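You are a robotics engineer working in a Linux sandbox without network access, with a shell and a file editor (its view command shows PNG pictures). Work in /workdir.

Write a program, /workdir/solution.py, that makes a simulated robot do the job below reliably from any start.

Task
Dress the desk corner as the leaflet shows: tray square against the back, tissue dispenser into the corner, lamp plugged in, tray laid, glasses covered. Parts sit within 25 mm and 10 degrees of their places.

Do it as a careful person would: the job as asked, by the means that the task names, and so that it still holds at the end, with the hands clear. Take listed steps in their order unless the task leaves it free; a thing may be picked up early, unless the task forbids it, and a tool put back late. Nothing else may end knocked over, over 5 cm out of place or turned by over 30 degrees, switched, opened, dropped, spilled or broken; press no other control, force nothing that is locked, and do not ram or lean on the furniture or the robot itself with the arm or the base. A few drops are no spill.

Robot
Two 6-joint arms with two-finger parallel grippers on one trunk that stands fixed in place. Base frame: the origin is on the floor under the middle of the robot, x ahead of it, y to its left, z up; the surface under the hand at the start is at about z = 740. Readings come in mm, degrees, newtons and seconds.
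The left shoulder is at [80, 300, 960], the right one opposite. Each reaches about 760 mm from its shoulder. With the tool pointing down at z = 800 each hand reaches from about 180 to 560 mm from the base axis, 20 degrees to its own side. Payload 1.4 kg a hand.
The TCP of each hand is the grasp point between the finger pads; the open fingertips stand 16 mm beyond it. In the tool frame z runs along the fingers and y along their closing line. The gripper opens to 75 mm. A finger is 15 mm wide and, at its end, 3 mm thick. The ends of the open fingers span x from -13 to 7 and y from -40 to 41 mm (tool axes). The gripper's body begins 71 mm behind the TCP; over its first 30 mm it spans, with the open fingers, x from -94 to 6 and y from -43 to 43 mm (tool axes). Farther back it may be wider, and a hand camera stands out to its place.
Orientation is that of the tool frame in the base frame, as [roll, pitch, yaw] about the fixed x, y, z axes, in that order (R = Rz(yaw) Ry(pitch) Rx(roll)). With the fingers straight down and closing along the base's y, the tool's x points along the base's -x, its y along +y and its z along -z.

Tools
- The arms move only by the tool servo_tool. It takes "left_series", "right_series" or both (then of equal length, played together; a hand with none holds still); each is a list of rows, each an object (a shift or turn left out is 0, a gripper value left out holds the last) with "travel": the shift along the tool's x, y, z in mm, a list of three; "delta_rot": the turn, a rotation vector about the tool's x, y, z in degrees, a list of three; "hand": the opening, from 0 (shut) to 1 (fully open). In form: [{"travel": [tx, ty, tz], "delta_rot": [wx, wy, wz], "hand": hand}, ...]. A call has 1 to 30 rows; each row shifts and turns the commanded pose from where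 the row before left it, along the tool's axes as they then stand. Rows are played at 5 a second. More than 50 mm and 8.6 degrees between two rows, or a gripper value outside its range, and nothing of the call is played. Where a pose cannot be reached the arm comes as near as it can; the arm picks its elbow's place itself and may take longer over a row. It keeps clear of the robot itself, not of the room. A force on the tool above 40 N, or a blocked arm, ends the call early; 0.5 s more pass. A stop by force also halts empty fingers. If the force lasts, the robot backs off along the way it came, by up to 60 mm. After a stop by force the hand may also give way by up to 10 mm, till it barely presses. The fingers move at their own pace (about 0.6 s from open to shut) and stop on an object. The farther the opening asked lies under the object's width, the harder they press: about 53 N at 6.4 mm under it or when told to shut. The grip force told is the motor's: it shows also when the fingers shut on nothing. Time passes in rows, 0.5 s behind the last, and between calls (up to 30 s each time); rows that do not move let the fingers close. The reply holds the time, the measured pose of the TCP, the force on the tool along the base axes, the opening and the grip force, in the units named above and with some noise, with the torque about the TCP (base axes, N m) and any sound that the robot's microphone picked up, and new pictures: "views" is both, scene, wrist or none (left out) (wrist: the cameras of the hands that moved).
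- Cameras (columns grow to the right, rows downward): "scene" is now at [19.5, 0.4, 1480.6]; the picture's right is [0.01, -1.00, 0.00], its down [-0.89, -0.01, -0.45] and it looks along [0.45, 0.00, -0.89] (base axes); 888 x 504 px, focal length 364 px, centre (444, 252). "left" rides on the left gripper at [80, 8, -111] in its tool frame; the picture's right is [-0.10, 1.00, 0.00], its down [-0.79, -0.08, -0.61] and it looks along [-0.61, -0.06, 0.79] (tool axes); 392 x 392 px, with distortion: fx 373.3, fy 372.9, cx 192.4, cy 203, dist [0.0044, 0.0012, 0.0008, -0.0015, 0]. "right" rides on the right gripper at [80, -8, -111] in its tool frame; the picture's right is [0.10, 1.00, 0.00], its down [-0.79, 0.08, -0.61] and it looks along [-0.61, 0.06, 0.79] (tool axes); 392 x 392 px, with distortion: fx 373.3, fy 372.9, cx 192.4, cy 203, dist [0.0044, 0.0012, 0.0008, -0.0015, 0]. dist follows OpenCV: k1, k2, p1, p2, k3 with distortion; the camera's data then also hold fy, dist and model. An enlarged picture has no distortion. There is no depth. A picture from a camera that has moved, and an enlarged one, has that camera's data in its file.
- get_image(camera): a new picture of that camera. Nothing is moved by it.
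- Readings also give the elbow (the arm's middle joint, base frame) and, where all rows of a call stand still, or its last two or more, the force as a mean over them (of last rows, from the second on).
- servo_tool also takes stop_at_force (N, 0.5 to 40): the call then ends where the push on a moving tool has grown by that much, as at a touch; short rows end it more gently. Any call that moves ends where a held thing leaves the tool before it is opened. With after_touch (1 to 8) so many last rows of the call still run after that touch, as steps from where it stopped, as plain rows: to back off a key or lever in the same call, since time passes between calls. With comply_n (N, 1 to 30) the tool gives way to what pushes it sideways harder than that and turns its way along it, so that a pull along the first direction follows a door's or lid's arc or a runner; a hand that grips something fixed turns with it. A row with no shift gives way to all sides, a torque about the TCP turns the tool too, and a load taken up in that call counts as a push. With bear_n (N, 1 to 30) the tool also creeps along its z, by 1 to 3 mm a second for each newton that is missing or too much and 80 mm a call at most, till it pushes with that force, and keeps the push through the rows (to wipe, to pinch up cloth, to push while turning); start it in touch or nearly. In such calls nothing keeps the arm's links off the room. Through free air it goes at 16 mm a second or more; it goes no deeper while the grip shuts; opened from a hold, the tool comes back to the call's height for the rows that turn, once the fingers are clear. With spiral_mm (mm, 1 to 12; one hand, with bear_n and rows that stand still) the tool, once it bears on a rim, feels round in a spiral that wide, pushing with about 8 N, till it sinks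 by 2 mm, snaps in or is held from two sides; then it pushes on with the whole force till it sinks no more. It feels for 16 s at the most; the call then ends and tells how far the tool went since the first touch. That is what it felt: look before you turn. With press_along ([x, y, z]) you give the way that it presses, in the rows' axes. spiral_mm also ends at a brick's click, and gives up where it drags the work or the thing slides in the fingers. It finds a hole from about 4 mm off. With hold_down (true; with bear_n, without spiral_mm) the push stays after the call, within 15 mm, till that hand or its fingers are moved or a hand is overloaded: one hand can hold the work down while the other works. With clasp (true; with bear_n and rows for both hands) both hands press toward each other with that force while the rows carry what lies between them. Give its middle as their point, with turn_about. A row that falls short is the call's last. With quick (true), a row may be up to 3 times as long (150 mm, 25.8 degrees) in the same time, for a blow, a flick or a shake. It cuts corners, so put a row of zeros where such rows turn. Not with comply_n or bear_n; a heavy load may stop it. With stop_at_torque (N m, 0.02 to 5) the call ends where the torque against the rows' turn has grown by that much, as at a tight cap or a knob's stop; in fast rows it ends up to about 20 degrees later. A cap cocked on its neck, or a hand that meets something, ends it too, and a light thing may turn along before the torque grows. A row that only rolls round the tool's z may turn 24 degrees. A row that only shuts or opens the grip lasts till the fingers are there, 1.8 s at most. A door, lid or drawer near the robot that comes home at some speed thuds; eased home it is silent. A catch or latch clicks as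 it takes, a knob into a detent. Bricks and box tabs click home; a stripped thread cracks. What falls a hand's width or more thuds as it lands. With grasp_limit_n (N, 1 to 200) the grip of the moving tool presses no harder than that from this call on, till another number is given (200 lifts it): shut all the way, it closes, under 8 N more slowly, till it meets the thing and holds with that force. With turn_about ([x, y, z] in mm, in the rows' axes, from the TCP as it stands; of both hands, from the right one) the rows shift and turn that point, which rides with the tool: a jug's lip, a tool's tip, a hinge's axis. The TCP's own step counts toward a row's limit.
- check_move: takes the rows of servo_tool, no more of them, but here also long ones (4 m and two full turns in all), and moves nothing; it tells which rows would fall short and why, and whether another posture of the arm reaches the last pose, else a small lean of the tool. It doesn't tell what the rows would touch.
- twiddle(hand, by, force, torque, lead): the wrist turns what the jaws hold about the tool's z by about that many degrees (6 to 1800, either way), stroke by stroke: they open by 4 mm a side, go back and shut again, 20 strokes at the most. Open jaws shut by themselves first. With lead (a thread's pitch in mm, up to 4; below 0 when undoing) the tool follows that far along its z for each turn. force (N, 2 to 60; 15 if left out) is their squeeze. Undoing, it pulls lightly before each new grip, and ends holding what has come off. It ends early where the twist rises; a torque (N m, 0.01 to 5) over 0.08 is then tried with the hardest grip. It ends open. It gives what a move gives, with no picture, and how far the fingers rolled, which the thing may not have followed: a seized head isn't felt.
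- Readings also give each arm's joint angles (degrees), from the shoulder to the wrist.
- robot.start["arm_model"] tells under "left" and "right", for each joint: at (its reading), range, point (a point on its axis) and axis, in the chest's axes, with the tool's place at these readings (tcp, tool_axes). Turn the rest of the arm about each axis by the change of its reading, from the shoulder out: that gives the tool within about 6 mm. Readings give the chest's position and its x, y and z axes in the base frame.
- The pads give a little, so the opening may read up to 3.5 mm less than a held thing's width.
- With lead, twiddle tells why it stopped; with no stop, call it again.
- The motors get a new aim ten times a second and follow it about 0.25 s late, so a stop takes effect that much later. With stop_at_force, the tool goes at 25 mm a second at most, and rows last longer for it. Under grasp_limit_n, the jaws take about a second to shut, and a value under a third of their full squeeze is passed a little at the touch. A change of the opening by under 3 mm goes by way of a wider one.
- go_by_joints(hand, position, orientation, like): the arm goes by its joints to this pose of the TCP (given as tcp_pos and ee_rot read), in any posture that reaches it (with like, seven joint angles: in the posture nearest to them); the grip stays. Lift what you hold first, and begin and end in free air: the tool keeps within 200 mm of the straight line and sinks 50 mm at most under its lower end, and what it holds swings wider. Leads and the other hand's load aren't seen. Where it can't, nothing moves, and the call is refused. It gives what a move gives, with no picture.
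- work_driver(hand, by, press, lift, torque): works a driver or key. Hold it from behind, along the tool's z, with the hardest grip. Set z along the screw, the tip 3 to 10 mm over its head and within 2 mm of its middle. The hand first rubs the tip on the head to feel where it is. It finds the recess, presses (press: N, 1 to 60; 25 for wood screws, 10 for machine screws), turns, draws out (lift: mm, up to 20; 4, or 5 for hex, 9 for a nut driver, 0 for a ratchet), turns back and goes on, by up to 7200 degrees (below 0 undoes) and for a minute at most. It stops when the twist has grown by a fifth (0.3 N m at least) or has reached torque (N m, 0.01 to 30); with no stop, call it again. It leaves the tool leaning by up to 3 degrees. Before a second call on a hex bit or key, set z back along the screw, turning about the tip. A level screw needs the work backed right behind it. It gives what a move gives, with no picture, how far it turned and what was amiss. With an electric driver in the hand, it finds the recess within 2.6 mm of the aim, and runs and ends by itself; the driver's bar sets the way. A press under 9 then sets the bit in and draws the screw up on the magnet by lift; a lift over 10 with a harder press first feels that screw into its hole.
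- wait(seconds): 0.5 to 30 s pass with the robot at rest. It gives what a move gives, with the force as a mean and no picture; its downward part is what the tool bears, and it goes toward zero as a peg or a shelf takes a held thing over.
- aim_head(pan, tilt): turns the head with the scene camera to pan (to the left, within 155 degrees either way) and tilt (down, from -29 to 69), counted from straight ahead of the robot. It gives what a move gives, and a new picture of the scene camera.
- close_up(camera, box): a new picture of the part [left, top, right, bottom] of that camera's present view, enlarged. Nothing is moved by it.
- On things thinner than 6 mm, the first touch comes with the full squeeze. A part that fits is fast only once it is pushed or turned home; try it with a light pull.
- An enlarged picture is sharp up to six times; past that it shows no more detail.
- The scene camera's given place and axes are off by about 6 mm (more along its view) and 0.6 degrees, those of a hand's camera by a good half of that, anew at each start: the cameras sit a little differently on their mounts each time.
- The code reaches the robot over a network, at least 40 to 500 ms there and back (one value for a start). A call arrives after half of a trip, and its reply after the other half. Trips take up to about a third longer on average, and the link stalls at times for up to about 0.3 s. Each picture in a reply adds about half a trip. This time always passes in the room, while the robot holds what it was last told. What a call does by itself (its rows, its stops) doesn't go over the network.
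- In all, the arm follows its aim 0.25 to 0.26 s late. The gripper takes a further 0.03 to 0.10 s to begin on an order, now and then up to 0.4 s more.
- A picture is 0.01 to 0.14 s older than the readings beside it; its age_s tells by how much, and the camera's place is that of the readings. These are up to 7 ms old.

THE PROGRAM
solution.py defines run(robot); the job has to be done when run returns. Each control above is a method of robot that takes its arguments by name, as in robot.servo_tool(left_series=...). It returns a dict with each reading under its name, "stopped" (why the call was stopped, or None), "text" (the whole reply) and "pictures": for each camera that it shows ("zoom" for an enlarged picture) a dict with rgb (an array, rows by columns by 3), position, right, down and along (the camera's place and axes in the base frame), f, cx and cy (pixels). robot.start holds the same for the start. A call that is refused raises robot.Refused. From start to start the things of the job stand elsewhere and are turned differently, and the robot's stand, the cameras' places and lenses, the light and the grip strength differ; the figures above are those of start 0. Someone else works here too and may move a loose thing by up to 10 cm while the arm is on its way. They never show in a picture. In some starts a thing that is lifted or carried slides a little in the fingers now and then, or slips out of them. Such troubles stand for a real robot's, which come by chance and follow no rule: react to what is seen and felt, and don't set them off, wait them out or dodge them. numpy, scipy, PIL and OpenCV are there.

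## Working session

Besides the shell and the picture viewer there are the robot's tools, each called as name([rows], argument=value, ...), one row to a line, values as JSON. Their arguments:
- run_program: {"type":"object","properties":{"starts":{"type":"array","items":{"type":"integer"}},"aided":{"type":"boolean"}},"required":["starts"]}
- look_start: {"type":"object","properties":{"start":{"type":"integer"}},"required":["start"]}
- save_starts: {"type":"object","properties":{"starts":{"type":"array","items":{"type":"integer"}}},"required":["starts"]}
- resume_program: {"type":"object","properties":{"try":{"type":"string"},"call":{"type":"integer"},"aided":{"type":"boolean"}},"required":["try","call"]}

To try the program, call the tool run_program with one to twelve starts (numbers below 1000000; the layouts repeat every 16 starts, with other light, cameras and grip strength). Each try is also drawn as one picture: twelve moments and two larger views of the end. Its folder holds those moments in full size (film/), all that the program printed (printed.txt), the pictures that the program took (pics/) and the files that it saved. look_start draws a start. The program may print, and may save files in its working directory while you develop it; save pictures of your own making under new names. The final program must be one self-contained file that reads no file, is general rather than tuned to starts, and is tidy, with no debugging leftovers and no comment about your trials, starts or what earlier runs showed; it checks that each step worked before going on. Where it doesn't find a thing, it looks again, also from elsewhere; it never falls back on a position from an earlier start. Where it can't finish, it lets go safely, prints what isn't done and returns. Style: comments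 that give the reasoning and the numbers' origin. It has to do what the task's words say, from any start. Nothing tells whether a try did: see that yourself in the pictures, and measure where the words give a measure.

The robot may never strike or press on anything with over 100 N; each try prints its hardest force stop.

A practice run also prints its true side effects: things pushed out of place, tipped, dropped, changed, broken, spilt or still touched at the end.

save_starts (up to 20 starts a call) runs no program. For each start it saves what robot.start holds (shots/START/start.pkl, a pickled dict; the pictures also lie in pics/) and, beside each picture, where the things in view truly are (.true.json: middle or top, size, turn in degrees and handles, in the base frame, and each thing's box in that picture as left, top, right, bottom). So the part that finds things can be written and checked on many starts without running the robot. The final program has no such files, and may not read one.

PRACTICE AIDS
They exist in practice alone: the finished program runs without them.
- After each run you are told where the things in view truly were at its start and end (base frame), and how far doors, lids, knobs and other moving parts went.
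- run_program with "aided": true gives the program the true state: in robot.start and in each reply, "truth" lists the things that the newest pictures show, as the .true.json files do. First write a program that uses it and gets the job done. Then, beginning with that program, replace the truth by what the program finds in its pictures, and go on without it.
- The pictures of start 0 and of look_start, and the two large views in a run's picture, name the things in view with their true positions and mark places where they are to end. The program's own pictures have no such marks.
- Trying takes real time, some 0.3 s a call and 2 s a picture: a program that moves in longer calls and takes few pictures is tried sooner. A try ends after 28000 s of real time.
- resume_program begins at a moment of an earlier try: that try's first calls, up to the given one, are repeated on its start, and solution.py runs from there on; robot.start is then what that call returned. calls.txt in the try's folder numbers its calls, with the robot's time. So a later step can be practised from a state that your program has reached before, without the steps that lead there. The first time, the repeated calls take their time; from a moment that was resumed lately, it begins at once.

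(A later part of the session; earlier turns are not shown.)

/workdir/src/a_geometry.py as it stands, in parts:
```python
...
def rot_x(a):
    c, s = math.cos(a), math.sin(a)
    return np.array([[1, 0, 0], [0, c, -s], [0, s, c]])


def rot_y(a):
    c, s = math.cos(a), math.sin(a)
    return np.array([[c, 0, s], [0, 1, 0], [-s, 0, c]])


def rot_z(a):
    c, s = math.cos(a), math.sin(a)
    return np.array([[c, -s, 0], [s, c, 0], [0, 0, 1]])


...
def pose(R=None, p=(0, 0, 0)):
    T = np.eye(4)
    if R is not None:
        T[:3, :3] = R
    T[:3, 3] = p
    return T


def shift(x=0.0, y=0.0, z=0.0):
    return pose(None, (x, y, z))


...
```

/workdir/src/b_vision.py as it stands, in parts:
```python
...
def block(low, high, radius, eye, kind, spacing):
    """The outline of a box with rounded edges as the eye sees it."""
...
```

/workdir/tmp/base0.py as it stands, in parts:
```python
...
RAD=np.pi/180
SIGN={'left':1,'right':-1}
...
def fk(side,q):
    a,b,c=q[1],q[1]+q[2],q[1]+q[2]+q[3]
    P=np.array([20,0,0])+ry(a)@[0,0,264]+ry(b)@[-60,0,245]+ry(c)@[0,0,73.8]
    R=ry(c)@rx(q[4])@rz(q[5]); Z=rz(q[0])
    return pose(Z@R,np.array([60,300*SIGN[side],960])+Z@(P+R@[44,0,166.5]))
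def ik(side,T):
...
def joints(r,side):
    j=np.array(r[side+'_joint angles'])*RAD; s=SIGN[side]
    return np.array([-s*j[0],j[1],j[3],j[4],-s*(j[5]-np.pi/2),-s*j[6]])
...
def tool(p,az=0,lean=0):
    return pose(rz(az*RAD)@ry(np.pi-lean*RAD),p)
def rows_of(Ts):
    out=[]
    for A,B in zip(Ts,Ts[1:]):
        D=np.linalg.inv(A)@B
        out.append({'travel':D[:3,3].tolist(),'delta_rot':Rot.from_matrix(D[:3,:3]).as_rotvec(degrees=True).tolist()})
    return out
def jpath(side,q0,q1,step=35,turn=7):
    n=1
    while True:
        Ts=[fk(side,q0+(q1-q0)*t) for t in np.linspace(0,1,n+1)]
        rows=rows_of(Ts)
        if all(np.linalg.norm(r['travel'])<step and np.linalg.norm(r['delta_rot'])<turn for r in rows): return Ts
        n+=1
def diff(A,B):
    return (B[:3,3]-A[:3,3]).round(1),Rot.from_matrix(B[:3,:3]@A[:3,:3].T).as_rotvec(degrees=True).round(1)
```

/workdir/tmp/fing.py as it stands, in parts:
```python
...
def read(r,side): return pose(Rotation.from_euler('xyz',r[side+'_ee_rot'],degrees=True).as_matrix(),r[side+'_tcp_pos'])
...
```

```bash
cd /workdir; cat > tmp/km2.py <<'E'
import sys;sys.path.insert(0,'tmp')
from km import *
from scipy.optimize import minimize
def frames(side,q):
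    T=shift(60,300*B.SIGN[side],960); out=[T]
    for A in (pose(rot_z(q[0]))@shift(20),pose(rot_y(q[1]))@shift(0,0,264),pose(rot_y(q[2]))@shift(-60,0,245),pose(rot_y(q[3]))@shift(0,0,73.8),pose(rot_x(q[4])),pose(rot_z(q[5]))@shift(44,0,166.5)):
        T=T@A; out.append(T)
    return out
def adj(A):
    R,p=A[:3,:3],A[:3,3]; K=np.array([[0,-p[2],p[1]],[p[2],0,-p[0]],[-p[1],p[0],0]]); return np.block([[R,K@R],[np.zeros((3,3)),R]])
S=np.r_[1,1,1,[1/DEG]*3]
names=[]
def basis(o):
    Fr=frames(o['side'],o['q']); J=o['J']*DEG; q=o['q']; cols=[];nm=[]
    def add(n,c): cols.append(c); nm.append(n)
    for j in range(6): add(f'off{j}',J[:,j])
    for j in range(6): add(f'gain{j}',J[:,j]*(q[j]-[0,.4,1.4,1.1,0,0][j]))
    for j in range(6): add(f'quad{j}',J[:,j]*(q[j]-[0,.4,1.4,1.1,0,0][j])**2)
    for j in range(1,5): add(f'sag{j}',J[:,j]*o['tau'][j]/[0,8,5,.5,.5][j])
    for j in range(6): add(f'lag{j}',J[:,j]*o['lag'][j])
    for k in (0,1,2,3,4,6):
        A=adj(inv(Fr[6])@Fr[k])/S
        for a in range(6):
            if (k,a) in[(0,5),(1,4),(2,4),(3,4),(4,3),(6,5)]: continue
            add(f'f{k}'+'xyzabc'[a],A[:,a])
    names[:]=nm
    return np.array(cols).T*S[:,None]
G=sorted({(o['s'],o['side']) for o in O}); data=[]
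for g in G:
    A=[o for o in O if (o['s'],o['side'])==g]
    data.append((np.vstack([basis(o) for o in A]),np.concatenate([o['x']*S for o in A]),[np.linalg.inv(o['info']/.7**2+np.diag([1e-3]*3+[10]*3))*np.outer(S,S) for o in A]))
from scipy.linalg import block_diag
n=len(names); var=np.ones(n); mu=np.zeros(n); floor=np.array([.3,.3,.3,.01,.01,.01])
for it in range(300):
    Ms=[];Vs=[];rs=[];Hs=0;gs=0
    for X,y,Cs in data:
        N=block_diag(*[c+np.diag(floor) for c in Cs]); K=np.linalg.inv(N+(X*var)@X.T); Hs=Hs+X.T@K@X; gs=gs+X.T@K@y
        a=K@(y-X@mu); Ms.append(var*(X.T@a)); Vs.append(var*np.einsum('ij,ik,kj->j',X,K,X,optimize=True)); rs.append((a.reshape(-1,6)**2,np.diag(K).reshape(-1,6)))
    free=np.array([k[:3] in('sag','lag') for k in names])
    mu=np.linalg.solve(Hs+np.diag(np.where(free,1,1e6)),gs)
    var=np.maximum((np.array(Ms)**2).sum(0)/np.array(Vs).sum(0),1e-8)
    floor=floor*(np.vstack([r[0] for r in rs]).sum(0)/np.vstack([r[1] for r in rs]).sum(0))**.5
print(' '.join(f'{k}:{m:.2f}~{v**.5:.2f}' for k,m,v in zip(names,mu,var) if v>.003 or abs(m)>.03)); print('floor',np.sqrt(floor).round(2))
E=[]
for X,y,Cs in data:
    N=block_diag(*[c+np.diag(floor) for c in Cs]); K=np.linalg.inv(N+(X*var)@X.T); a=K@(y-X@mu)
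    for i in range(0,len(y),6): E.append(np.linalg.solve(K[i:i+6,i:i+6],a[i:i+6]))
print('loo',np.std(E,0).round(2),np.median(np.abs(E),0).round(2),len(E))
E
time OMP_NUM_THREADS=1 python3 tmp/km2.py
```

```text
off0:-0.00~0.35 off1:0.00~0.41 off2:-0.00~0.26 off3:-0.00~1.81 off4:-0.00~1.26 off5:-0.00~2.38 gain5:-0.00~0.09 quad0:0.00~0.09 quad4:-0.00~0.74 sag1:0.42~0.00 sag2:0.72~0.00 sag3:0.16~0.00 sag4:0.15~0.00 lag0:-0.06~0.00 lag4:-0.04~0.00 lag5:-0.06~0.00 f0x:0.00~8.48 f0y:0.00~2.27 f0z:-0.00~0.39 f0a:-0.00~0.14 f0b:-0.00~0.98 f1z:-0.00~0.39 f1a:0.00~0.19 f2z:-0.00~0.60 f2c:-0.00~0.39 f4x:0.00~1.22 f6y:-0.00~0.31
floor [0.75 0.7  0.87 0.14 0.19 0.14]
loo [1.64 1.75 1.42 0.43 0.39 0.26] [0.9  0.85 0.61 0.13 0.19 0.14] 171
real	0m4.999s
user	0m4.925s
sys	0m0.072s
```

```bash
cd /workdir
cat tmp/base0.py > solution.py; cat >> solution.py <<'E'
def run(robot):
    r=robot.start; tr={t['name']:t for t in r['truth']}
    cmd={s:read(r,s) for s in SIGN}
    qc={s:joints(r,s) for s in SIGN}
    np.set_printoptions(suppress=True,linewidth=200)
    def send(side,Ts,hand=None,pad=0,**k):
        nonlocal r
        rows=rows_of([cmd[side]]+Ts)+[{}]*pad
        if hand is not None: rows[0]['hand']=hand
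        for i in range(0,len(rows),30): r=robot.servo_tool(**{side+'_series':rows[i:i+30]},**k)
        cmd[side]=Ts[-1]
        if r['stopped']: print('STOP',r['stopped']); cmd[side]=read(r,side)
    def go(side,T,**k): send(side,jpath(side,joints(r,side),ik(side,T))[1:],**k)
    def lin(side,T,n,**k):
        A=cmd[side]; v=Rot.from_matrix(A[:3,:3].T@T[:3,:3]).as_rotvec()
        send(side,[pose(A[:3,:3]@Rot.from_rotvec(v*t).as_matrix(),A[:3,3]+t*(T[:3,3]-A[:3,3])) for t in np.arange(1,n+1)/n],**k)
    def show(tag,side,name=None):
        t=[(t['centre'],t['yaw'],t['tilt']) for t in robot.get_image(camera='scene')['truth'] if t['name']==name] if name else ''
        print(tag,r[side+'_tcp_pos'],diff(cmd[side],read(r,side))[0],r[side+'_wrist_force'],r[side+'_grip_width'],t)
    T=tool([450,-150,950],20,20); go('right',T); q=ik('right',T)
    for d in list(np.arange(.2,1.3,.2))+list(np.arange(1.0,-1.3,-.2)):
        send('right',[fk('right',q+d*RAD)],pad=1); print(round(d,1),((ik('right',read(r,'right'))-q)/RAD).round(2))
    go('right',tool([300,-400,1000],0,0))
    c=np.array(tr['tissue dispenser']['centre']); yaw=tr['tissue dispenser']['yaw']
    go('left',tool(c+[0,0,100],0,0),hand=0)
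    lin('left',tool(c+[0,0,20],0,0),20,stop_at_force=12); show('slot','left','tissue dispenser')
    lin('left',tool(c+[0,0,100],0,0),5,hand=1); lin('left',tool(c+[0,0,60],0,0),5)
    lin('left',tool(c+[0,0,35],0,0),10,pad=2); show('press','left','tissue dispenser')
    lin('left',tool(c+[-40,0,35],0,0),10,pad=2); show('drag','left','tissue dispenser')
    lin('left',tool(c+[-40,0,35],20,0),10,pad=2); show('turn','left','tissue dispenser')
    lin('left',tool(c+[-40,40,35],20,0),10,pad=2); show('drag','left','tissue dispenser')
    lin('left',tool(c+[-40,40,160],20,0),10); go('left',tool([300,400,1000],0,0))
    c=np.array(tr['guest tray']['centre'])
    go('right',tool(c+[0,0,200],0,0)); lin('right',tool(c+[0,0,30],0,0),10)
    lin('right',tool(c+[0,0,0],0,0),10,pad=2); show('press','right','guest tray')
    lin('right',tool(c+[-30,0,0],0,0),10,pad=2); show('drag','right','guest tray')
    lin('right',tool(c+[-30,0,0],20,0),10,pad=2); show('turn','right','guest tray')
    lin('right',tool(c+[-30,0,-8],20,0),10,pad=2); show('press','right','guest tray')
    lin('right',tool(c+[-30,0,-8],-10,0),10,pad=2); show('turn','right','guest tray')
    lin('right',tool(c+[0,20,-8],-10,0),10,pad=2); show('drag','right','guest tray')
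    lin('right',tool(c+[0,20,150],-10,0),10,pad=2); show('up','right','guest tray')
E
```

```text
(no output)
```

run_program(starts=[3], aided=true)

```text
start 3: the program crashed; ended at 54 s after 35 calls; force stops 0; side effects: hk tissues is still touched; picture: runs/009_start3/film.png
truly, at the start (base frame, mm): guest tray middle [391.0, -9.0, 749.0], turned -95.0 degrees; tissue dispenser middle [359.0, 296.0, 769.0], turned -31.0 degrees; mini water bottle middle [421.0, -245.0, 808.0], turned -174.0 degrees; small tumbler middle [377.0, -492.0, 781.0], turned 132.0 degrees; glass cover middle [281.0, -263.0, 748.0], turned 105.0 degrees; mini water bottle middle [504.0, -350.0, 808.0], turned -107.0 degrees; small tumbler middle [384.0, -408.0, 781.0], turned -176.0 degrees; glass cover middle [291.0, -394.0, 748.0], turned -94.0 degrees; television handset middle [419.0, 492.0, 749.0], turned -49.0 degrees; plug-in lamp middle [279.0, 452.0, 771.0], turned -105.0 degrees
truly, at the end (base frame, mm): guest tray middle [391.0, -9.0, 749.0], turned -95.0 degrees; tissue dispenser middle [329.0, 384.0, 957.0], turned -30.0 degrees; mini water bottle middle [421.0, -245.0, 808.0], turned -174.0 degrees; small tumbler middle [377.0, -492.0, 781.0], turned 132.0 degrees; glass cover middle [281.0, -263.0, 748.0], turned 105.0 degrees; mini water bottle middle [504.0, -350.0, 808.0], turned -107.0 degrees; small tumbler middle [384.0, -408.0, 781.0], turned -176.0 degrees; glass cover middle [291.0, -394.0, 748.0], turned -94.0 degrees; television handset middle [419.0, 492.0, 749.0], turned -49.0 degrees; plug-in lamp middle [279.0, 452.0, 771.0], turned -105.0 degrees
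0.2 [ 0.27 -0.1  -0.32  0.62 -0.01  0.25]
0.4 [0.49 0.22 0.17 0.71 0.37 0.28]
0.6 [0.57 0.27 0.39 0.56 0.59 0.64]
0.8 [0.65 0.5  0.64 0.68 0.57 0.63]
1.0 [0.78 0.78 1.   0.95 0.65 0.67]
1.2 [1.19 0.9  1.13 1.02 1.22 1.25]
1.0 [1.07 1.15 0.83 1.36 1.11 1.24]
0.8 [0.86 1.09 0.75 1.29 0.88 1.13]
0.6 [0.78 1.03 0.77 0.92 0.85 0.66]
0.4 [0.38 0.76 0.49 0.67 0.45 0.56]
0.2 [0.37 0.68 0.28 0.55 0.45 0.55]
0.0 [ 0.24  0.53 -0.    0.38  0.33  0.14]
-0.2 [-0.11  0.34 -0.02  0.17 -0.21 -0.  ]
-0.4 [-0.11  0.   -0.02 -0.19 -0.07  0.08]
-0.6 [-0.25 -0.44 -0.52 -0.54 -0.18 -0.53]
-0.8 [-0.7  -0.46 -0.94 -0.5  -0.69 -0.57]
-1.0 [-0.8  -0.62 -0.96 -0.82 -0.63 -0.67]
-1.2 [-0.96 -0.79 -1.24 -0.78 -0.68 -0.81]
slot [359.5, 296.1, 804.0] [ 0.5  0.1 15. ] [-1.3, 0.4, 9.6] 0.0 [([389.0, 293.0, 769.0], -30.0, 0)]
press [360.6, 297.4, 805.5] [1.6 1.4 1.5] [-0.9, 0.9, 1.7] 25.6 [([390.0, 284.0, 769.0], -29.0, 0)]
drag [324.4, 298.0, 805.7] [5.4 2.  1.7] [0.6, 0.5, 2.6] 25.6 [([354.0, 284.0, 769.0], -29.0, 0)]
turn [323.1, 299.1, 805.9] [4.1 3.1 1.9] [2.5, 0.4, 2.7] 25.7 [([355.0, 294.0, 769.0], -11.0, 0)]
drag [321.7, 334.5, 806.9] [ 2.7 -1.5  2.9] [0.7, -1.3, 2.8] 25.7 [([354.0, 327.0, 770.0], -10.0, 1)]
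Traceback (most recent call last):
  File "solution.py", line 87, in run
    go('right',tool(c+[0,0,200],0,0)); lin('right',tool(c+[0,0,30],0,0),10)
    ~~^^^^^^^^^^^^^^^^^^^^^^^^^^^^^^^
  File "solution.py", line 66, in go
    def go(side,T,**k): send(side,jpath(side,joints(r,side),ik(side,T))[1:],**k)
                                  ~~~~~^^^^^^^^^^^^^^^^^^^^^^^^^^^^^^^^
  File "solution.py", line 48, in jpath
    Ts=[fk(side,q0+(q1-q0)*t) for t in np.linspace(0,1,n+1)]
                    ~~^~~
TypeError: unsupported operand type(s) for -: 'NoneType' and 'float'
```

```bash
cd /workdir && ls -la . src tmp data && cat src/a_geometry.py
```

```text
.:
total 48
drwxr-xr-x  9 agent agent 4096 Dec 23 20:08 .
drwxr-xr-x 22 root  root  4096 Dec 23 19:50 ..
drwxr-xr-x  2 agent agent 4096 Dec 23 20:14 data
drwxr-xr-x  2 agent agent 4096 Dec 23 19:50 pics
drwxr-xr-x 22 agent agent 4096 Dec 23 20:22 runs
drwxr-xr-x 18 agent agent 4096 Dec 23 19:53 shots
-rw-r--r--  1 agent agent 5378 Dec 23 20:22 solution.py
drwxr-xr-x  2 agent agent 4096 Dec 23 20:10 src
drwxr-xr-x  3 agent agent 4096 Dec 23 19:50 start0
drwxr-xr-x  2 agent agent 4096 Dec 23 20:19 tmp

data:
total 356236
drwxr-xr-x 2 agent agent     4096 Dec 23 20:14 .
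drwxr-xr-x 9 agent agent     4096 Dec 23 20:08 ..
-rw-r--r-- 1 agent agent 14210898 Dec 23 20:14 grip0.pkl
-rw-r--r-- 1 agent agent 25426984 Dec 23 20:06 log0.pkl
-rw-r--r-- 1 agent agent 25423183 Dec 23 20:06 log1.pkl
-rw-r--r-- 1 agent agent 25426120 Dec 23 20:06 log10.pkl
-rw-r--r-- 1 agent agent 25425233 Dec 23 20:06 log11.pkl
-rw-r--r-- 1 agent agent 25426444 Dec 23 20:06 log13.pkl
-rw-r--r-- 1 agent agent 25425968 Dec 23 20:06 log14.pkl
-rw-r--r-- 1 agent agent 23619398 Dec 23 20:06 log2.pkl
-rw-r--r-- 1 agent agent 25426559 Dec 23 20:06 log3.pkl
-rw-r--r-- 1 agent agent 23616109 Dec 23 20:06 log4.pkl
-rw-r--r-- 1 agent agent 25424967 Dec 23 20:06 log5.pkl
-rw-r--r-- 1 agent agent 23618523 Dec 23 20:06 log6.pkl
-rw-r--r-- 1 agent agent 25427470 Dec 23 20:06 log7.pkl
-rw-r--r-- 1 agent agent 25426171 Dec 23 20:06 log8.pkl
-rw-r--r-- 1 agent agent 25425653 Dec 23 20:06 log9.pkl

src:
total 24
drwxr-xr-x 2 agent agent  4096 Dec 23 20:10 .
drwxr-xr-x 9 agent agent  4096 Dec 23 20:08 ..
-rw-r--r-- 1 agent agent  3420 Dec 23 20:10 a_geometry.py
-rw-r--r-- 1 agent agent 11451 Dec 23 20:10 b_vision.py

tmp:
total 13660
drwxr-xr-x 2 agent agent    4096 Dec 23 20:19 .
drwxr-xr-x 9 agent agent    4096 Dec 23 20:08 ..
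-rw-r--r-- 1 agent agent 1315051 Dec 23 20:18 a.png
-rw-r--r-- 1 agent agent 1787052 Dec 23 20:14 b.png
-rw-r--r-- 1 agent agent    2488 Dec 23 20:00 base0.py
-rw-r--r-- 1 agent agent   28362 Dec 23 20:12 cams.pkl
-rw-r--r-- 1 agent agent    1268 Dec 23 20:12 dims.pkl
-rw-r--r-- 1 agent agent    3039 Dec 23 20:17 fing.pkl
-rw-r--r-- 1 agent agent    2518 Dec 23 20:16 fing.py
-rw-r--r-- 1 agent agent     420 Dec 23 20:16 fing2.py
-rw-r--r-- 1 agent agent    5992 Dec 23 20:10 geo.py
-rw-r--r-- 1 agent agent  913064 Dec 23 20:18 hp.pkl
-rw-r--r-- 1 agent agent    3092 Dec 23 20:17 hp.py
-rw-r--r-- 1 agent agent    1591 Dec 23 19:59 kin0.py
-rw-r--r-- 1 agent agent    1561 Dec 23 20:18 km.py
-rw-r--r-- 1 agent agent    2760 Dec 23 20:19 km2.py
-rw-r--r-- 1 agent agent 2550867 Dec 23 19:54 m0.png
-rw-r--r-- 1 agent agent 2781917 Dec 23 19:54 m1.png
-rw-r--r-- 1 agent agent 2292537 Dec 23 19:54 m2.png
-rw-r--r-- 1 agent agent 2238188 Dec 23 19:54 m3.png
-rw-r--r-- 1 agent agent    1012 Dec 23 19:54 mont.py
-rw-r--r-- 1 agent agent    1195 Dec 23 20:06 plan.py
-rw-r--r-- 1 agent agent     457 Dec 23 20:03 v.py
import math

import cv2
import numpy as np
from scipy.spatial.transform import Rotation

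# ---------------------------------------------------------------------------
# Geometry helpers.  Lengths are mm, angles radians, poses 4x4 matrices.
# ---------------------------------------------------------------------------
DEG = math.pi / 180
UP = np.array([0.0, 0.0, 1.0])


def rot_x(a):
    c, s = math.cos(a), math.sin(a)
    return np.array([[1, 0, 0], [0, c, -s], [0, s, c]])


def rot_y(a):
    c, s = math.cos(a), math.sin(a)
    return np.array([[c, 0, s], [0, 1, 0], [-s, 0, c]])


def rot_z(a):
    c, s = math.cos(a), math.sin(a)
    return np.array([[c, -s, 0], [s, c, 0], [0, 0, 1]])


def rot_of(vector):
    return cv2.Rodrigues(np.asarray(vector, float))[0]


def vector_of(R):
    return Rotation.from_matrix(R[:3, :3]).as_rotvec()


def pose(R=None, p=(0, 0, 0)):
    T = np.eye(4)
    if R is not None:
        T[:3, :3] = R
    T[:3, 3] = p
    return T


def shift(x=0.0, y=0.0, z=0.0):
    return pose(None, (x, y, z))


def twist(v):
    """Pose from three shifts and a rotation vector."""
    return pose(rot_of(v[3:6]), v[:3])


def twist_of(T):
    return np.r_[T[:3, 3], vector_of(T)]


def inv(T):
    return pose(T[:3, :3].T, -T[:3, :3].T @ T[:3, 3])


def apply(T, points):
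    return np.asarray(points, float) @ T[:3, :3].T + T[:3, 3]


def moved(T, by):
    """T shifted along the base axes."""
    return pose(T[:3, :3], T[:3, 3] + by)


def blend(A, B, t):
    """The pose a fraction t along the straight way from A to B."""
    turn = rot_of(t * vector_of(A[:3, :3].T @ B[:3, :3]))
    return pose(A[:3, :3] @ turn, A[:3, 3] + t * (B[:3, 3] - A[:3, 3]))


def yaw_of(T):
    return math.atan2(T[1, 0], T[0, 0])


def tilt_of(T):
    return math.acos(min(1.0, T[2, 2]))


def wrap(a, period=2 * math.pi):
    return (a + period / 2) % period - period / 2


def norm(v):
    return float(np.linalg.norm(v))


def unit(v):
    return v / np.maximum(np.linalg.norm(v, axis=-1, keepdims=True), 1e-9)


class Solid:
    """A convex body, as the half spaces  normal . p <= offset."""

    def __init__(self, normals, offsets):
        self.normals, self.offsets = np.asarray(normals, float), np.asarray(offsets, float)

    def at(self, T):
        normals = self.normals @ T[:3, :3].T
        return Solid(normals, self.offsets + normals @ T[:3, 3])

    def distance(self, points):
        """Never more than the true distance; negative inside."""
        return (points @ self.normals.T - self.offsets).max(-1)

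    def hides(self, eye, points, grow=0.0):
        """Whether the sight lines from the eye to the points pass through the body."""
        room = self.offsets + grow - self.normals @ eye
        rate = (points - eye) @ self.normals.T
        t = room / np.where(np.abs(rate) < 1e-9, 1e-9, rate)
        enter = np.where(rate < 0, t, 0).max(-1)
        leave = np.where(rate >= 0, t, 1).min(-1)
        return enter < np.minimum(leave, 1)


def box(low, high):
    return Solid(np.vstack([np.eye(3), -np.eye(3)]), np.r_[high, -np.asarray(low, float)])


def cone(r0, z0, r1, z1, sides=12):
    a = np.arange(sides) * 2 * math.pi / sides
    slope = (r1 - r0) / (z1 - z0)
    scale = math.hypot(1, slope)
    walls = np.c_[np.cos(a), np.sin(a), np.full(sides, -slope)] / scale
    return Solid(np.vstack([walls, UP, -UP]), np.r_[np.full(sides, (r0 - slope * z0) / scale), z1, -z0])
```

```bash
cd /workdir && cat src/b_vision.py && cat tmp/base0.py
```

```text
# ---------------------------------------------------------------------------
# Fitting outlines to pictures
# ---------------------------------------------------------------------------
# What is expected across an edge, going from outside to inside: weights on
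# (brightness, warmth) whose sum has to rise there.  ANY takes every step.
ANY, BRIGHT, DARK, COOL, WARM = range(5)
STEP_OF = np.array([[0, 0], [1, 0], [-1, 0], [0, -1], [0, 1]], np.float32)


class View:
    """A picture as a pinhole camera at pose T (x right, y down, z ahead)."""

    def __init__(self, picture, T=None):
        rgb = np.ascontiguousarray(picture["rgb"])
        # The given centre counts from the picture's edge, not from the first pixel's middle.
        self.f, self.centre = picture["f"], np.array([picture["cx"], picture["cy"]]) - 0.5
        if "dist" in picture:
            K = np.array([[self.f, 0, self.centre[0]], [0, self.f, self.centre[1]], [0, 0, 1]])
            lens = K.copy()
            lens[1, 1] = picture.get("fy", self.f)
            maps = cv2.initUndistortRectifyMap(lens, np.asarray(picture["dist"], float), None, K,
                                               rgb.shape[1::-1], cv2.CV_32FC1)
            rgb = cv2.remap(rgb, *maps, cv2.INTER_LINEAR, borderMode=cv2.BORDER_REPLICATE)
        self.rgb, self.size = rgb, np.array(rgb.shape[1::-1])
        axes = Rotation.from_matrix(np.array([picture[k] for k in ("right", "down", "along")]).T)
        self.given = pose(axes.as_matrix(), picture["position"])
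        self.T = self.given if T is None else T
        self.screens = []  # solids in the camera's frame that block the sight
        # Logarithms make steps independent of the light's strength and colour cast.  The
        # offset of 25 grey levels keeps the grain of dark parts from counting as colour.
        smooth = cv2.GaussianBlur(rgb.astype(np.float32), (0, 0), 0.8) + 25
        self.log = np.log(smooth)
        warmth = cv2.GaussianBlur(self.log[..., 0] - self.log[..., 2], (0, 0), 0.6)
        self.maps = np.dstack([np.sqrt(smooth.mean(2) / np.median(smooth)) * 2, 2 * warmth])

    @property
    def eye(self):
        return self.T[:3, 3]

    def project(self, points, T=None):
        T = self.T if T is None else T
        p = (np.asarray(points, float) - T[:3, 3]) @ T[:3, :3]
        return self.centre + self.f * p[..., :2] / np.maximum(p[..., 2:], 1.0)

    def rays(self, pixels):
        xy = (np.asarray(pixels, float) - self.centre) / self.f
        return np.concatenate([xy, np.ones_like(xy[..., :1])], -1) @ self.T[:3, :3].T

    def on_level(self, pixels, z):
        d = self.rays(pixels)
        return self.eye + d * (z - self.eye[2]) / np.minimum(d[..., 2:], -1e-3)

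    def sees(self, points, solids=(), T=None, border=2):
        T = self.T if T is None else T
        pixels, local = self.project(points, T), apply(inv(T), points)
        seen = (pixels > border).all(-1) & (pixels < self.size - 1 - border).all(-1) & (local[..., 2] > 30)
        for solid in solids:
            seen &= ~solid.hides(T[:3, 3], points, 1.0)
        for solid in self.screens:
            seen &= ~solid.hides(np.zeros(3), local)
        return seen

    def sample(self, image, pixels):
        flat = np.asarray(pixels, np.float32).reshape(-1, 2)
        count = len(flat)
        flat = np.resize(flat, (count // 4096 + 1, 4096 if count >= 4096 else count + 1, 2))
        values = cv2.remap(image, flat, None, cv2.INTER_LINEAR, borderMode=cv2.BORDER_REPLICATE)
        return values.reshape((-1,) + image.shape[2:])[:count].reshape(pixels.shape[:-1] + image.shape[2:])


def edges(points, along, inward, kind):
    """Edge samples, one row each: place, direction, the way to the inside, expected step."""
    points = np.atleast_2d(points)
    return np.hstack([points, np.broadcast_to(along, points.shape), np.broadcast_to(inward, points.shape),
                      np.full((len(points), 1), kind)])


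def placed(T, E):
    R = T[:3, :3].T
    return np.hstack([apply(T, E[:, :3]), E[:, 3:6] @ R, E[:, 6:9] @ R, E[:, 9:]])


def line(a, b, inward, kind, count):
    a, b = np.asarray(a, float), np.asarray(b, float)
    t = (np.arange(count)[:, None] + 0.5) / count
    return edges(a + t * (b - a), unit(b - a), inward, kind)


def ring(r, z, kind, count=32, start=0.0, span=2 * math.pi, ry=None):
    a = start + (np.arange(count) + 0.5) * span / count
    c, s, zero, ry = np.cos(a), np.sin(a), np.zeros(count), r if ry is None else ry
    return edges(np.c_[r * c, ry * s, zero + z], unit(np.c_[-r * s, ry * c, zero]), -np.c_[c, s, zero], kind)


def rounded(hx, hy, radius, z, kind, spacing):
    """A level rectangle with rounded corners."""
    parts = []
    for k in range(4):
        a, b = (hx, hy) if k % 2 == 0 else (hy, hx)
        side = line((a, radius - b, z), (a, b - radius, z), (-1, 0, 0), kind, int(2 * b / spacing + 1.1))
        corner = placed(shift(a - radius, b - radius), ring(radius, z, kind, 3, 0, math.pi / 2))
        parts.append(placed(pose(rot_z(k * math.pi / 2)), np.vstack([side, corner])))
    return np.vstack(parts)


def flanks(r0, z0, r1, z1, eye, kind, count):
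    """The two outline edges of an upright cone as the eye sees them."""
    slope = (r1 - r0) / (z1 - z0)
    half = math.acos(np.clip((r0 + slope * (eye[2] - z0)) / max(math.hypot(eye[0], eye[1]), 1), -1, 1))
    parts = []
    for a in (math.atan2(eye[1], eye[0]) + half, math.atan2(eye[1], eye[0]) - half):
        c, s = math.cos(a), math.sin(a)
        parts.append(line((r0 * c, r0 * s, z0), (r1 * c, r1 * s, z1), (-c, -s, 0), kind, count))
    return np.vstack(parts)


def arc(r, z, eye, kind, near=True, count=12, span=150 * DEG):
    """The part of a level circle on the eye's side, or on the far side."""
    return ring(r, z, kind, count, math.atan2(eye[1], eye[0]) - span / 2 + (0 if near else math.pi), span)


def block(low, high, radius, eye, kind, spacing):
    """The outline of a box with rounded edges as the eye sees it."""
    low, high = np.asarray(low, float), np.asarray(high, float)
    parts = []
    for axis in range(3):
        i, j = (axis + 1) % 3, (axis + 2) % 3
        for si in (-1, 1):
            for sj in (-1, 1):
                core = np.zeros(3)
                core[i] = high[i] - radius if si > 0 else low[i] + radius
                core[j] = high[j] - radius if sj > 0 else low[j] + radius
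                di, dj = si * (eye[i] - core[i]) - radius, sj * (eye[j] - core[j]) - radius
                if (di > 0) == (dj > 0):
                    continue
                out = np.zeros(3)
                out[i], out[j] = si * abs(dj), sj * abs(di)
                out = unit(out)
                a, b = core + radius * out, core + radius * out
                a[axis], b[axis] = low[axis] + radius + 1, high[axis] - radius - 1
                parts.append(line(a, b, -out, kind, int((high[axis] - low[axis]) / spacing + 2.1)))
    return np.vstack(parts)


def in_picture(view, E, T=None):
    """Pixels of edge samples, and their normals there, pointing inward."""
    pixels = view.project(E[:, :3], T)
    along = unit(view.project(E[:, :3] + E[:, 3:6], T) - pixels)
    normal = np.c_[-along[:, 1], along[:, 0]]
    side = ((view.project(E[:, :3] + E[:, 6:9], T) - pixels) * normal).sum(1)
    return pixels, normal * np.where(side < 0, -1, 1)[:, None]


def strength(steps, kinds):
    """How strongly steps in (brightness, warmth) speak for edges of these kinds."""
    size = np.sqrt((steps ** 2).sum(-1))
    wanted = (steps * STEP_OF[kinds]).sum(-1)
    return np.where(kinds == ANY, size, np.clip(2 * wanted, 0, size))


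def seek_edges(view, pixels, normal, kinds, reach):
    """Offset along each normal of the best step within reach (pixels), and its strength."""
    t = np.arange(-math.ceil(reach) - 2, math.ceil(reach) + 3)
    along = np.c_[normal[:, 1], -normal[:, 0]]
    spots = pixels[:, None] + t[:, None] * normal[:, None]
    profile = sum(view.sample(view.maps, spots + k * along[:, None]) for k in (-1.5, 0, 1.5)) / 3
    power = strength(profile[:, 2:] - profile[:, :-2], kinds[:, None])
    before, here, after = power[:, :-2], power[:, 1:-1], power[:, 2:]
    t = t[2:-2]
    # Among clear steps the nearest should win rather than the hardest, hence the root.
    merit = np.where((here >= before) & (here > after), np.sqrt(here), 0) * np.exp(-0.7 * (t / reach) ** 2)
    k, n = merit.argmax(1), np.arange(len(pixels))
    before, here, after = before[n, k], here[n, k], after[n, k]
    offset = t[k] + np.clip(0.5 * (before - after) / np.minimum(before - 2 * here + after, -1e-6), -0.5, 0.5)
    return offset, np.where(merit[n, k] > 0, here, 0)


class Fit:
    """Result of fit_edges: parameters, their information matrix, and how much of the outline agreed."""

    def __init__(self, x, information, agreeing, seen):
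        self.x, self.information, self.agreeing, self.seen = x, information, agreeing, seen
        self.share = agreeing / max(seen, 1)


def fit_edges(model, x, spread, reaches, prior=None):
    """Adjust x till the model's edges lie on the pictures' edges.

    model(x) lists (view, camera pose, edges, solids in the way).  spread is the expected error of
    the prior (x if none is given); reaches are the search ranges of the rounds, in pixels.
    """
    x, spread = np.array(x, float), np.array(spread, float)
    prior = x.copy() if prior is None else prior
    information, agreeing, seen = np.diag(spread ** -2), 0, 0
    steps = np.minimum(spread * 1e-4, 1e-4)
    for reach in reaches:
        parts = model(x)
        nudged = [model(x + np.eye(len(x))[k] * steps[k]) for k in range(len(x))]
        rows, misses, powers = [], [], []
        for n, (view, T, E, solids) in enumerate(parts):
            if any(len(other[n][2]) != len(E) for other in nudged):
                continue
            keep = view.sees(E[:, :3], solids, T)
            if not keep.any():
                continue
            pixels, normal = in_picture(view, E[keep], T)
            miss, power = seek_edges(view, pixels, normal, E[keep, 9].astype(int), reach)
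            rows.append(np.stack([((view.project(other[n][2][keep, :3], other[n][1]) - pixels) * normal).sum(1)
                                  for other in nudged], 1) / steps)
            misses.append(miss)
            powers.append(power)
        if not rows:
            return Fit(x, information, 0, 0)
        J, miss, power = np.vstack(rows), np.concatenate(misses), np.concatenate(powers)
        clear = np.clip((power - 0.015) / 0.06, 0, 1)  # grain alone gives steps of about 0.015
        dx = np.zeros(len(x))
        for scale in (reach, reach * 0.6, reach * 0.4, reach * 0.3):
            weight = clear / (1 + ((miss - J @ dx) / max(scale, 0.8)) ** 2) ** 2 / max(1.0, reach / 3) ** 2
            information = J.T @ (J * weight[:, None])
            dx = np.linalg.solve(information + np.diag(spread ** -2), J.T @ (weight * miss) + (prior - x) / spread ** 2)
        x = x + dx
        agreeing, seen = float((clear * (np.abs(miss - J @ dx) < 1.5)).sum()), len(miss)
    return Fit(x, information, agreeing, seen)


def edge_scores(view, pixels, normal, kinds, blur):
    """For samples at many trial places (last axes: sample, xy): edge evidence from 0 to 1."""
    steps = view.sample(view.maps, pixels + blur * normal) - view.sample(view.maps, pixels - blur * normal)
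    return np.minimum(strength(steps, kinds) / 0.3, 1)
import numpy as np, pickle, math
from scipy.spatial.transform import Rotation as Rot
RAD=np.pi/180
SIGN={'left':1,'right':-1}
LIMITS={'left':np.array([[-173,-88,2,-88,-88,-118],[148,118,175,88,88,118]])*RAD,
        'right':np.array([[-148,-88,2,-88,-88,-118],[173,118,175,88,88,118]])*RAD}
def rx(a):
    c,s=math.cos(a),math.sin(a); return np.array([[1,0,0],[0,c,-s],[0,s,c]])
def ry(a):
    c,s=math.cos(a),math.sin(a); return np.array([[c,0,s],[0,1,0],[-s,0,c]])
def rz(a):
    c,s=math.cos(a),math.sin(a); return np.array([[c,-s,0],[s,c,0],[0,0,1]])
def pose(R,p):
    T=np.eye(4);T[:3,:3]=R;T[:3,3]=p;return T
def fk(side,q):
    a,b,c=q[1],q[1]+q[2],q[1]+q[2]+q[3]
    P=np.array([20,0,0])+ry(a)@[0,0,264]+ry(b)@[-60,0,245]+ry(c)@[0,0,73.8]
    R=ry(c)@rx(q[4])@rz(q[5]); Z=rz(q[0])
    return pose(Z@R,np.array([60,300*SIGN[side],960])+Z@(P+R@[44,0,166.5]))
def ik(side,T):
    R=T[:3,:3]; d=T[:3,3]-R@[44,0,166.5]-[60,300*SIGN[side],960]
    yaw=math.atan2(d[1],d[0]); L=rz(-yaw)@R
    a5=-math.asin(np.clip(L[1,2],-1,1)); phi=math.atan2(L[0,2],L[2,2])%(2*np.pi); a6=math.atan2(L[1,0],L[1,1])
    r=math.hypot(d[0],d[1])-20-73.8*math.sin(phi); h=d[2]-73.8*math.cos(phi)
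    l2=math.hypot(245,60); D=math.hypot(r,h)
    c=(D*D-264**2-l2**2)/(2*264*l2)
    if abs(c)>1: return None
    e=math.acos(c); q2=math.atan2(r,h)-math.atan2(l2*math.sin(e),264+l2*c); q3=e+math.atan2(60,245)
    q=np.array([yaw,q2,q3,phi-q2-q3,a5,a6])
    if (q<LIMITS[side][0]).any() or (q>LIMITS[side][1]).any(): return None
    return q
def joints(r,side):
    j=np.array(r[side+'_joint angles'])*RAD; s=SIGN[side]
    return np.array([-s*j[0],j[1],j[3],j[4],-s*(j[5]-np.pi/2),-s*j[6]])
def read(r,side):
    return pose(Rot.from_euler('xyz',r[side+'_ee_rot'],degrees=True).as_matrix(),r[side+'_tcp_pos'])
def tool(p,az=0,lean=0):
    return pose(rz(az*RAD)@ry(np.pi-lean*RAD),p)
def rows_of(Ts):
    out=[]
    for A,B in zip(Ts,Ts[1:]):
        D=np.linalg.inv(A)@B
        out.append({'travel':D[:3,3].tolist(),'delta_rot':Rot.from_matrix(D[:3,:3]).as_rotvec(degrees=True).tolist()})
    return out
def jpath(side,q0,q1,step=35,turn=7):
    n=1
    while True:
        Ts=[fk(side,q0+(q1-q0)*t) for t in np.linspace(0,1,n+1)]
        rows=rows_of(Ts)
        if all(np.linalg.norm(r['travel'])<step and np.linalg.norm(r['delta_rot'])<turn for r in rows): return Ts
        n+=1
def diff(A,B):
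    return (B[:3,3]-A[:3,3]).round(1),Rot.from_matrix(B[:3,:3]@A[:3,:3].T).as_rotvec(degrees=True).round(1)
```

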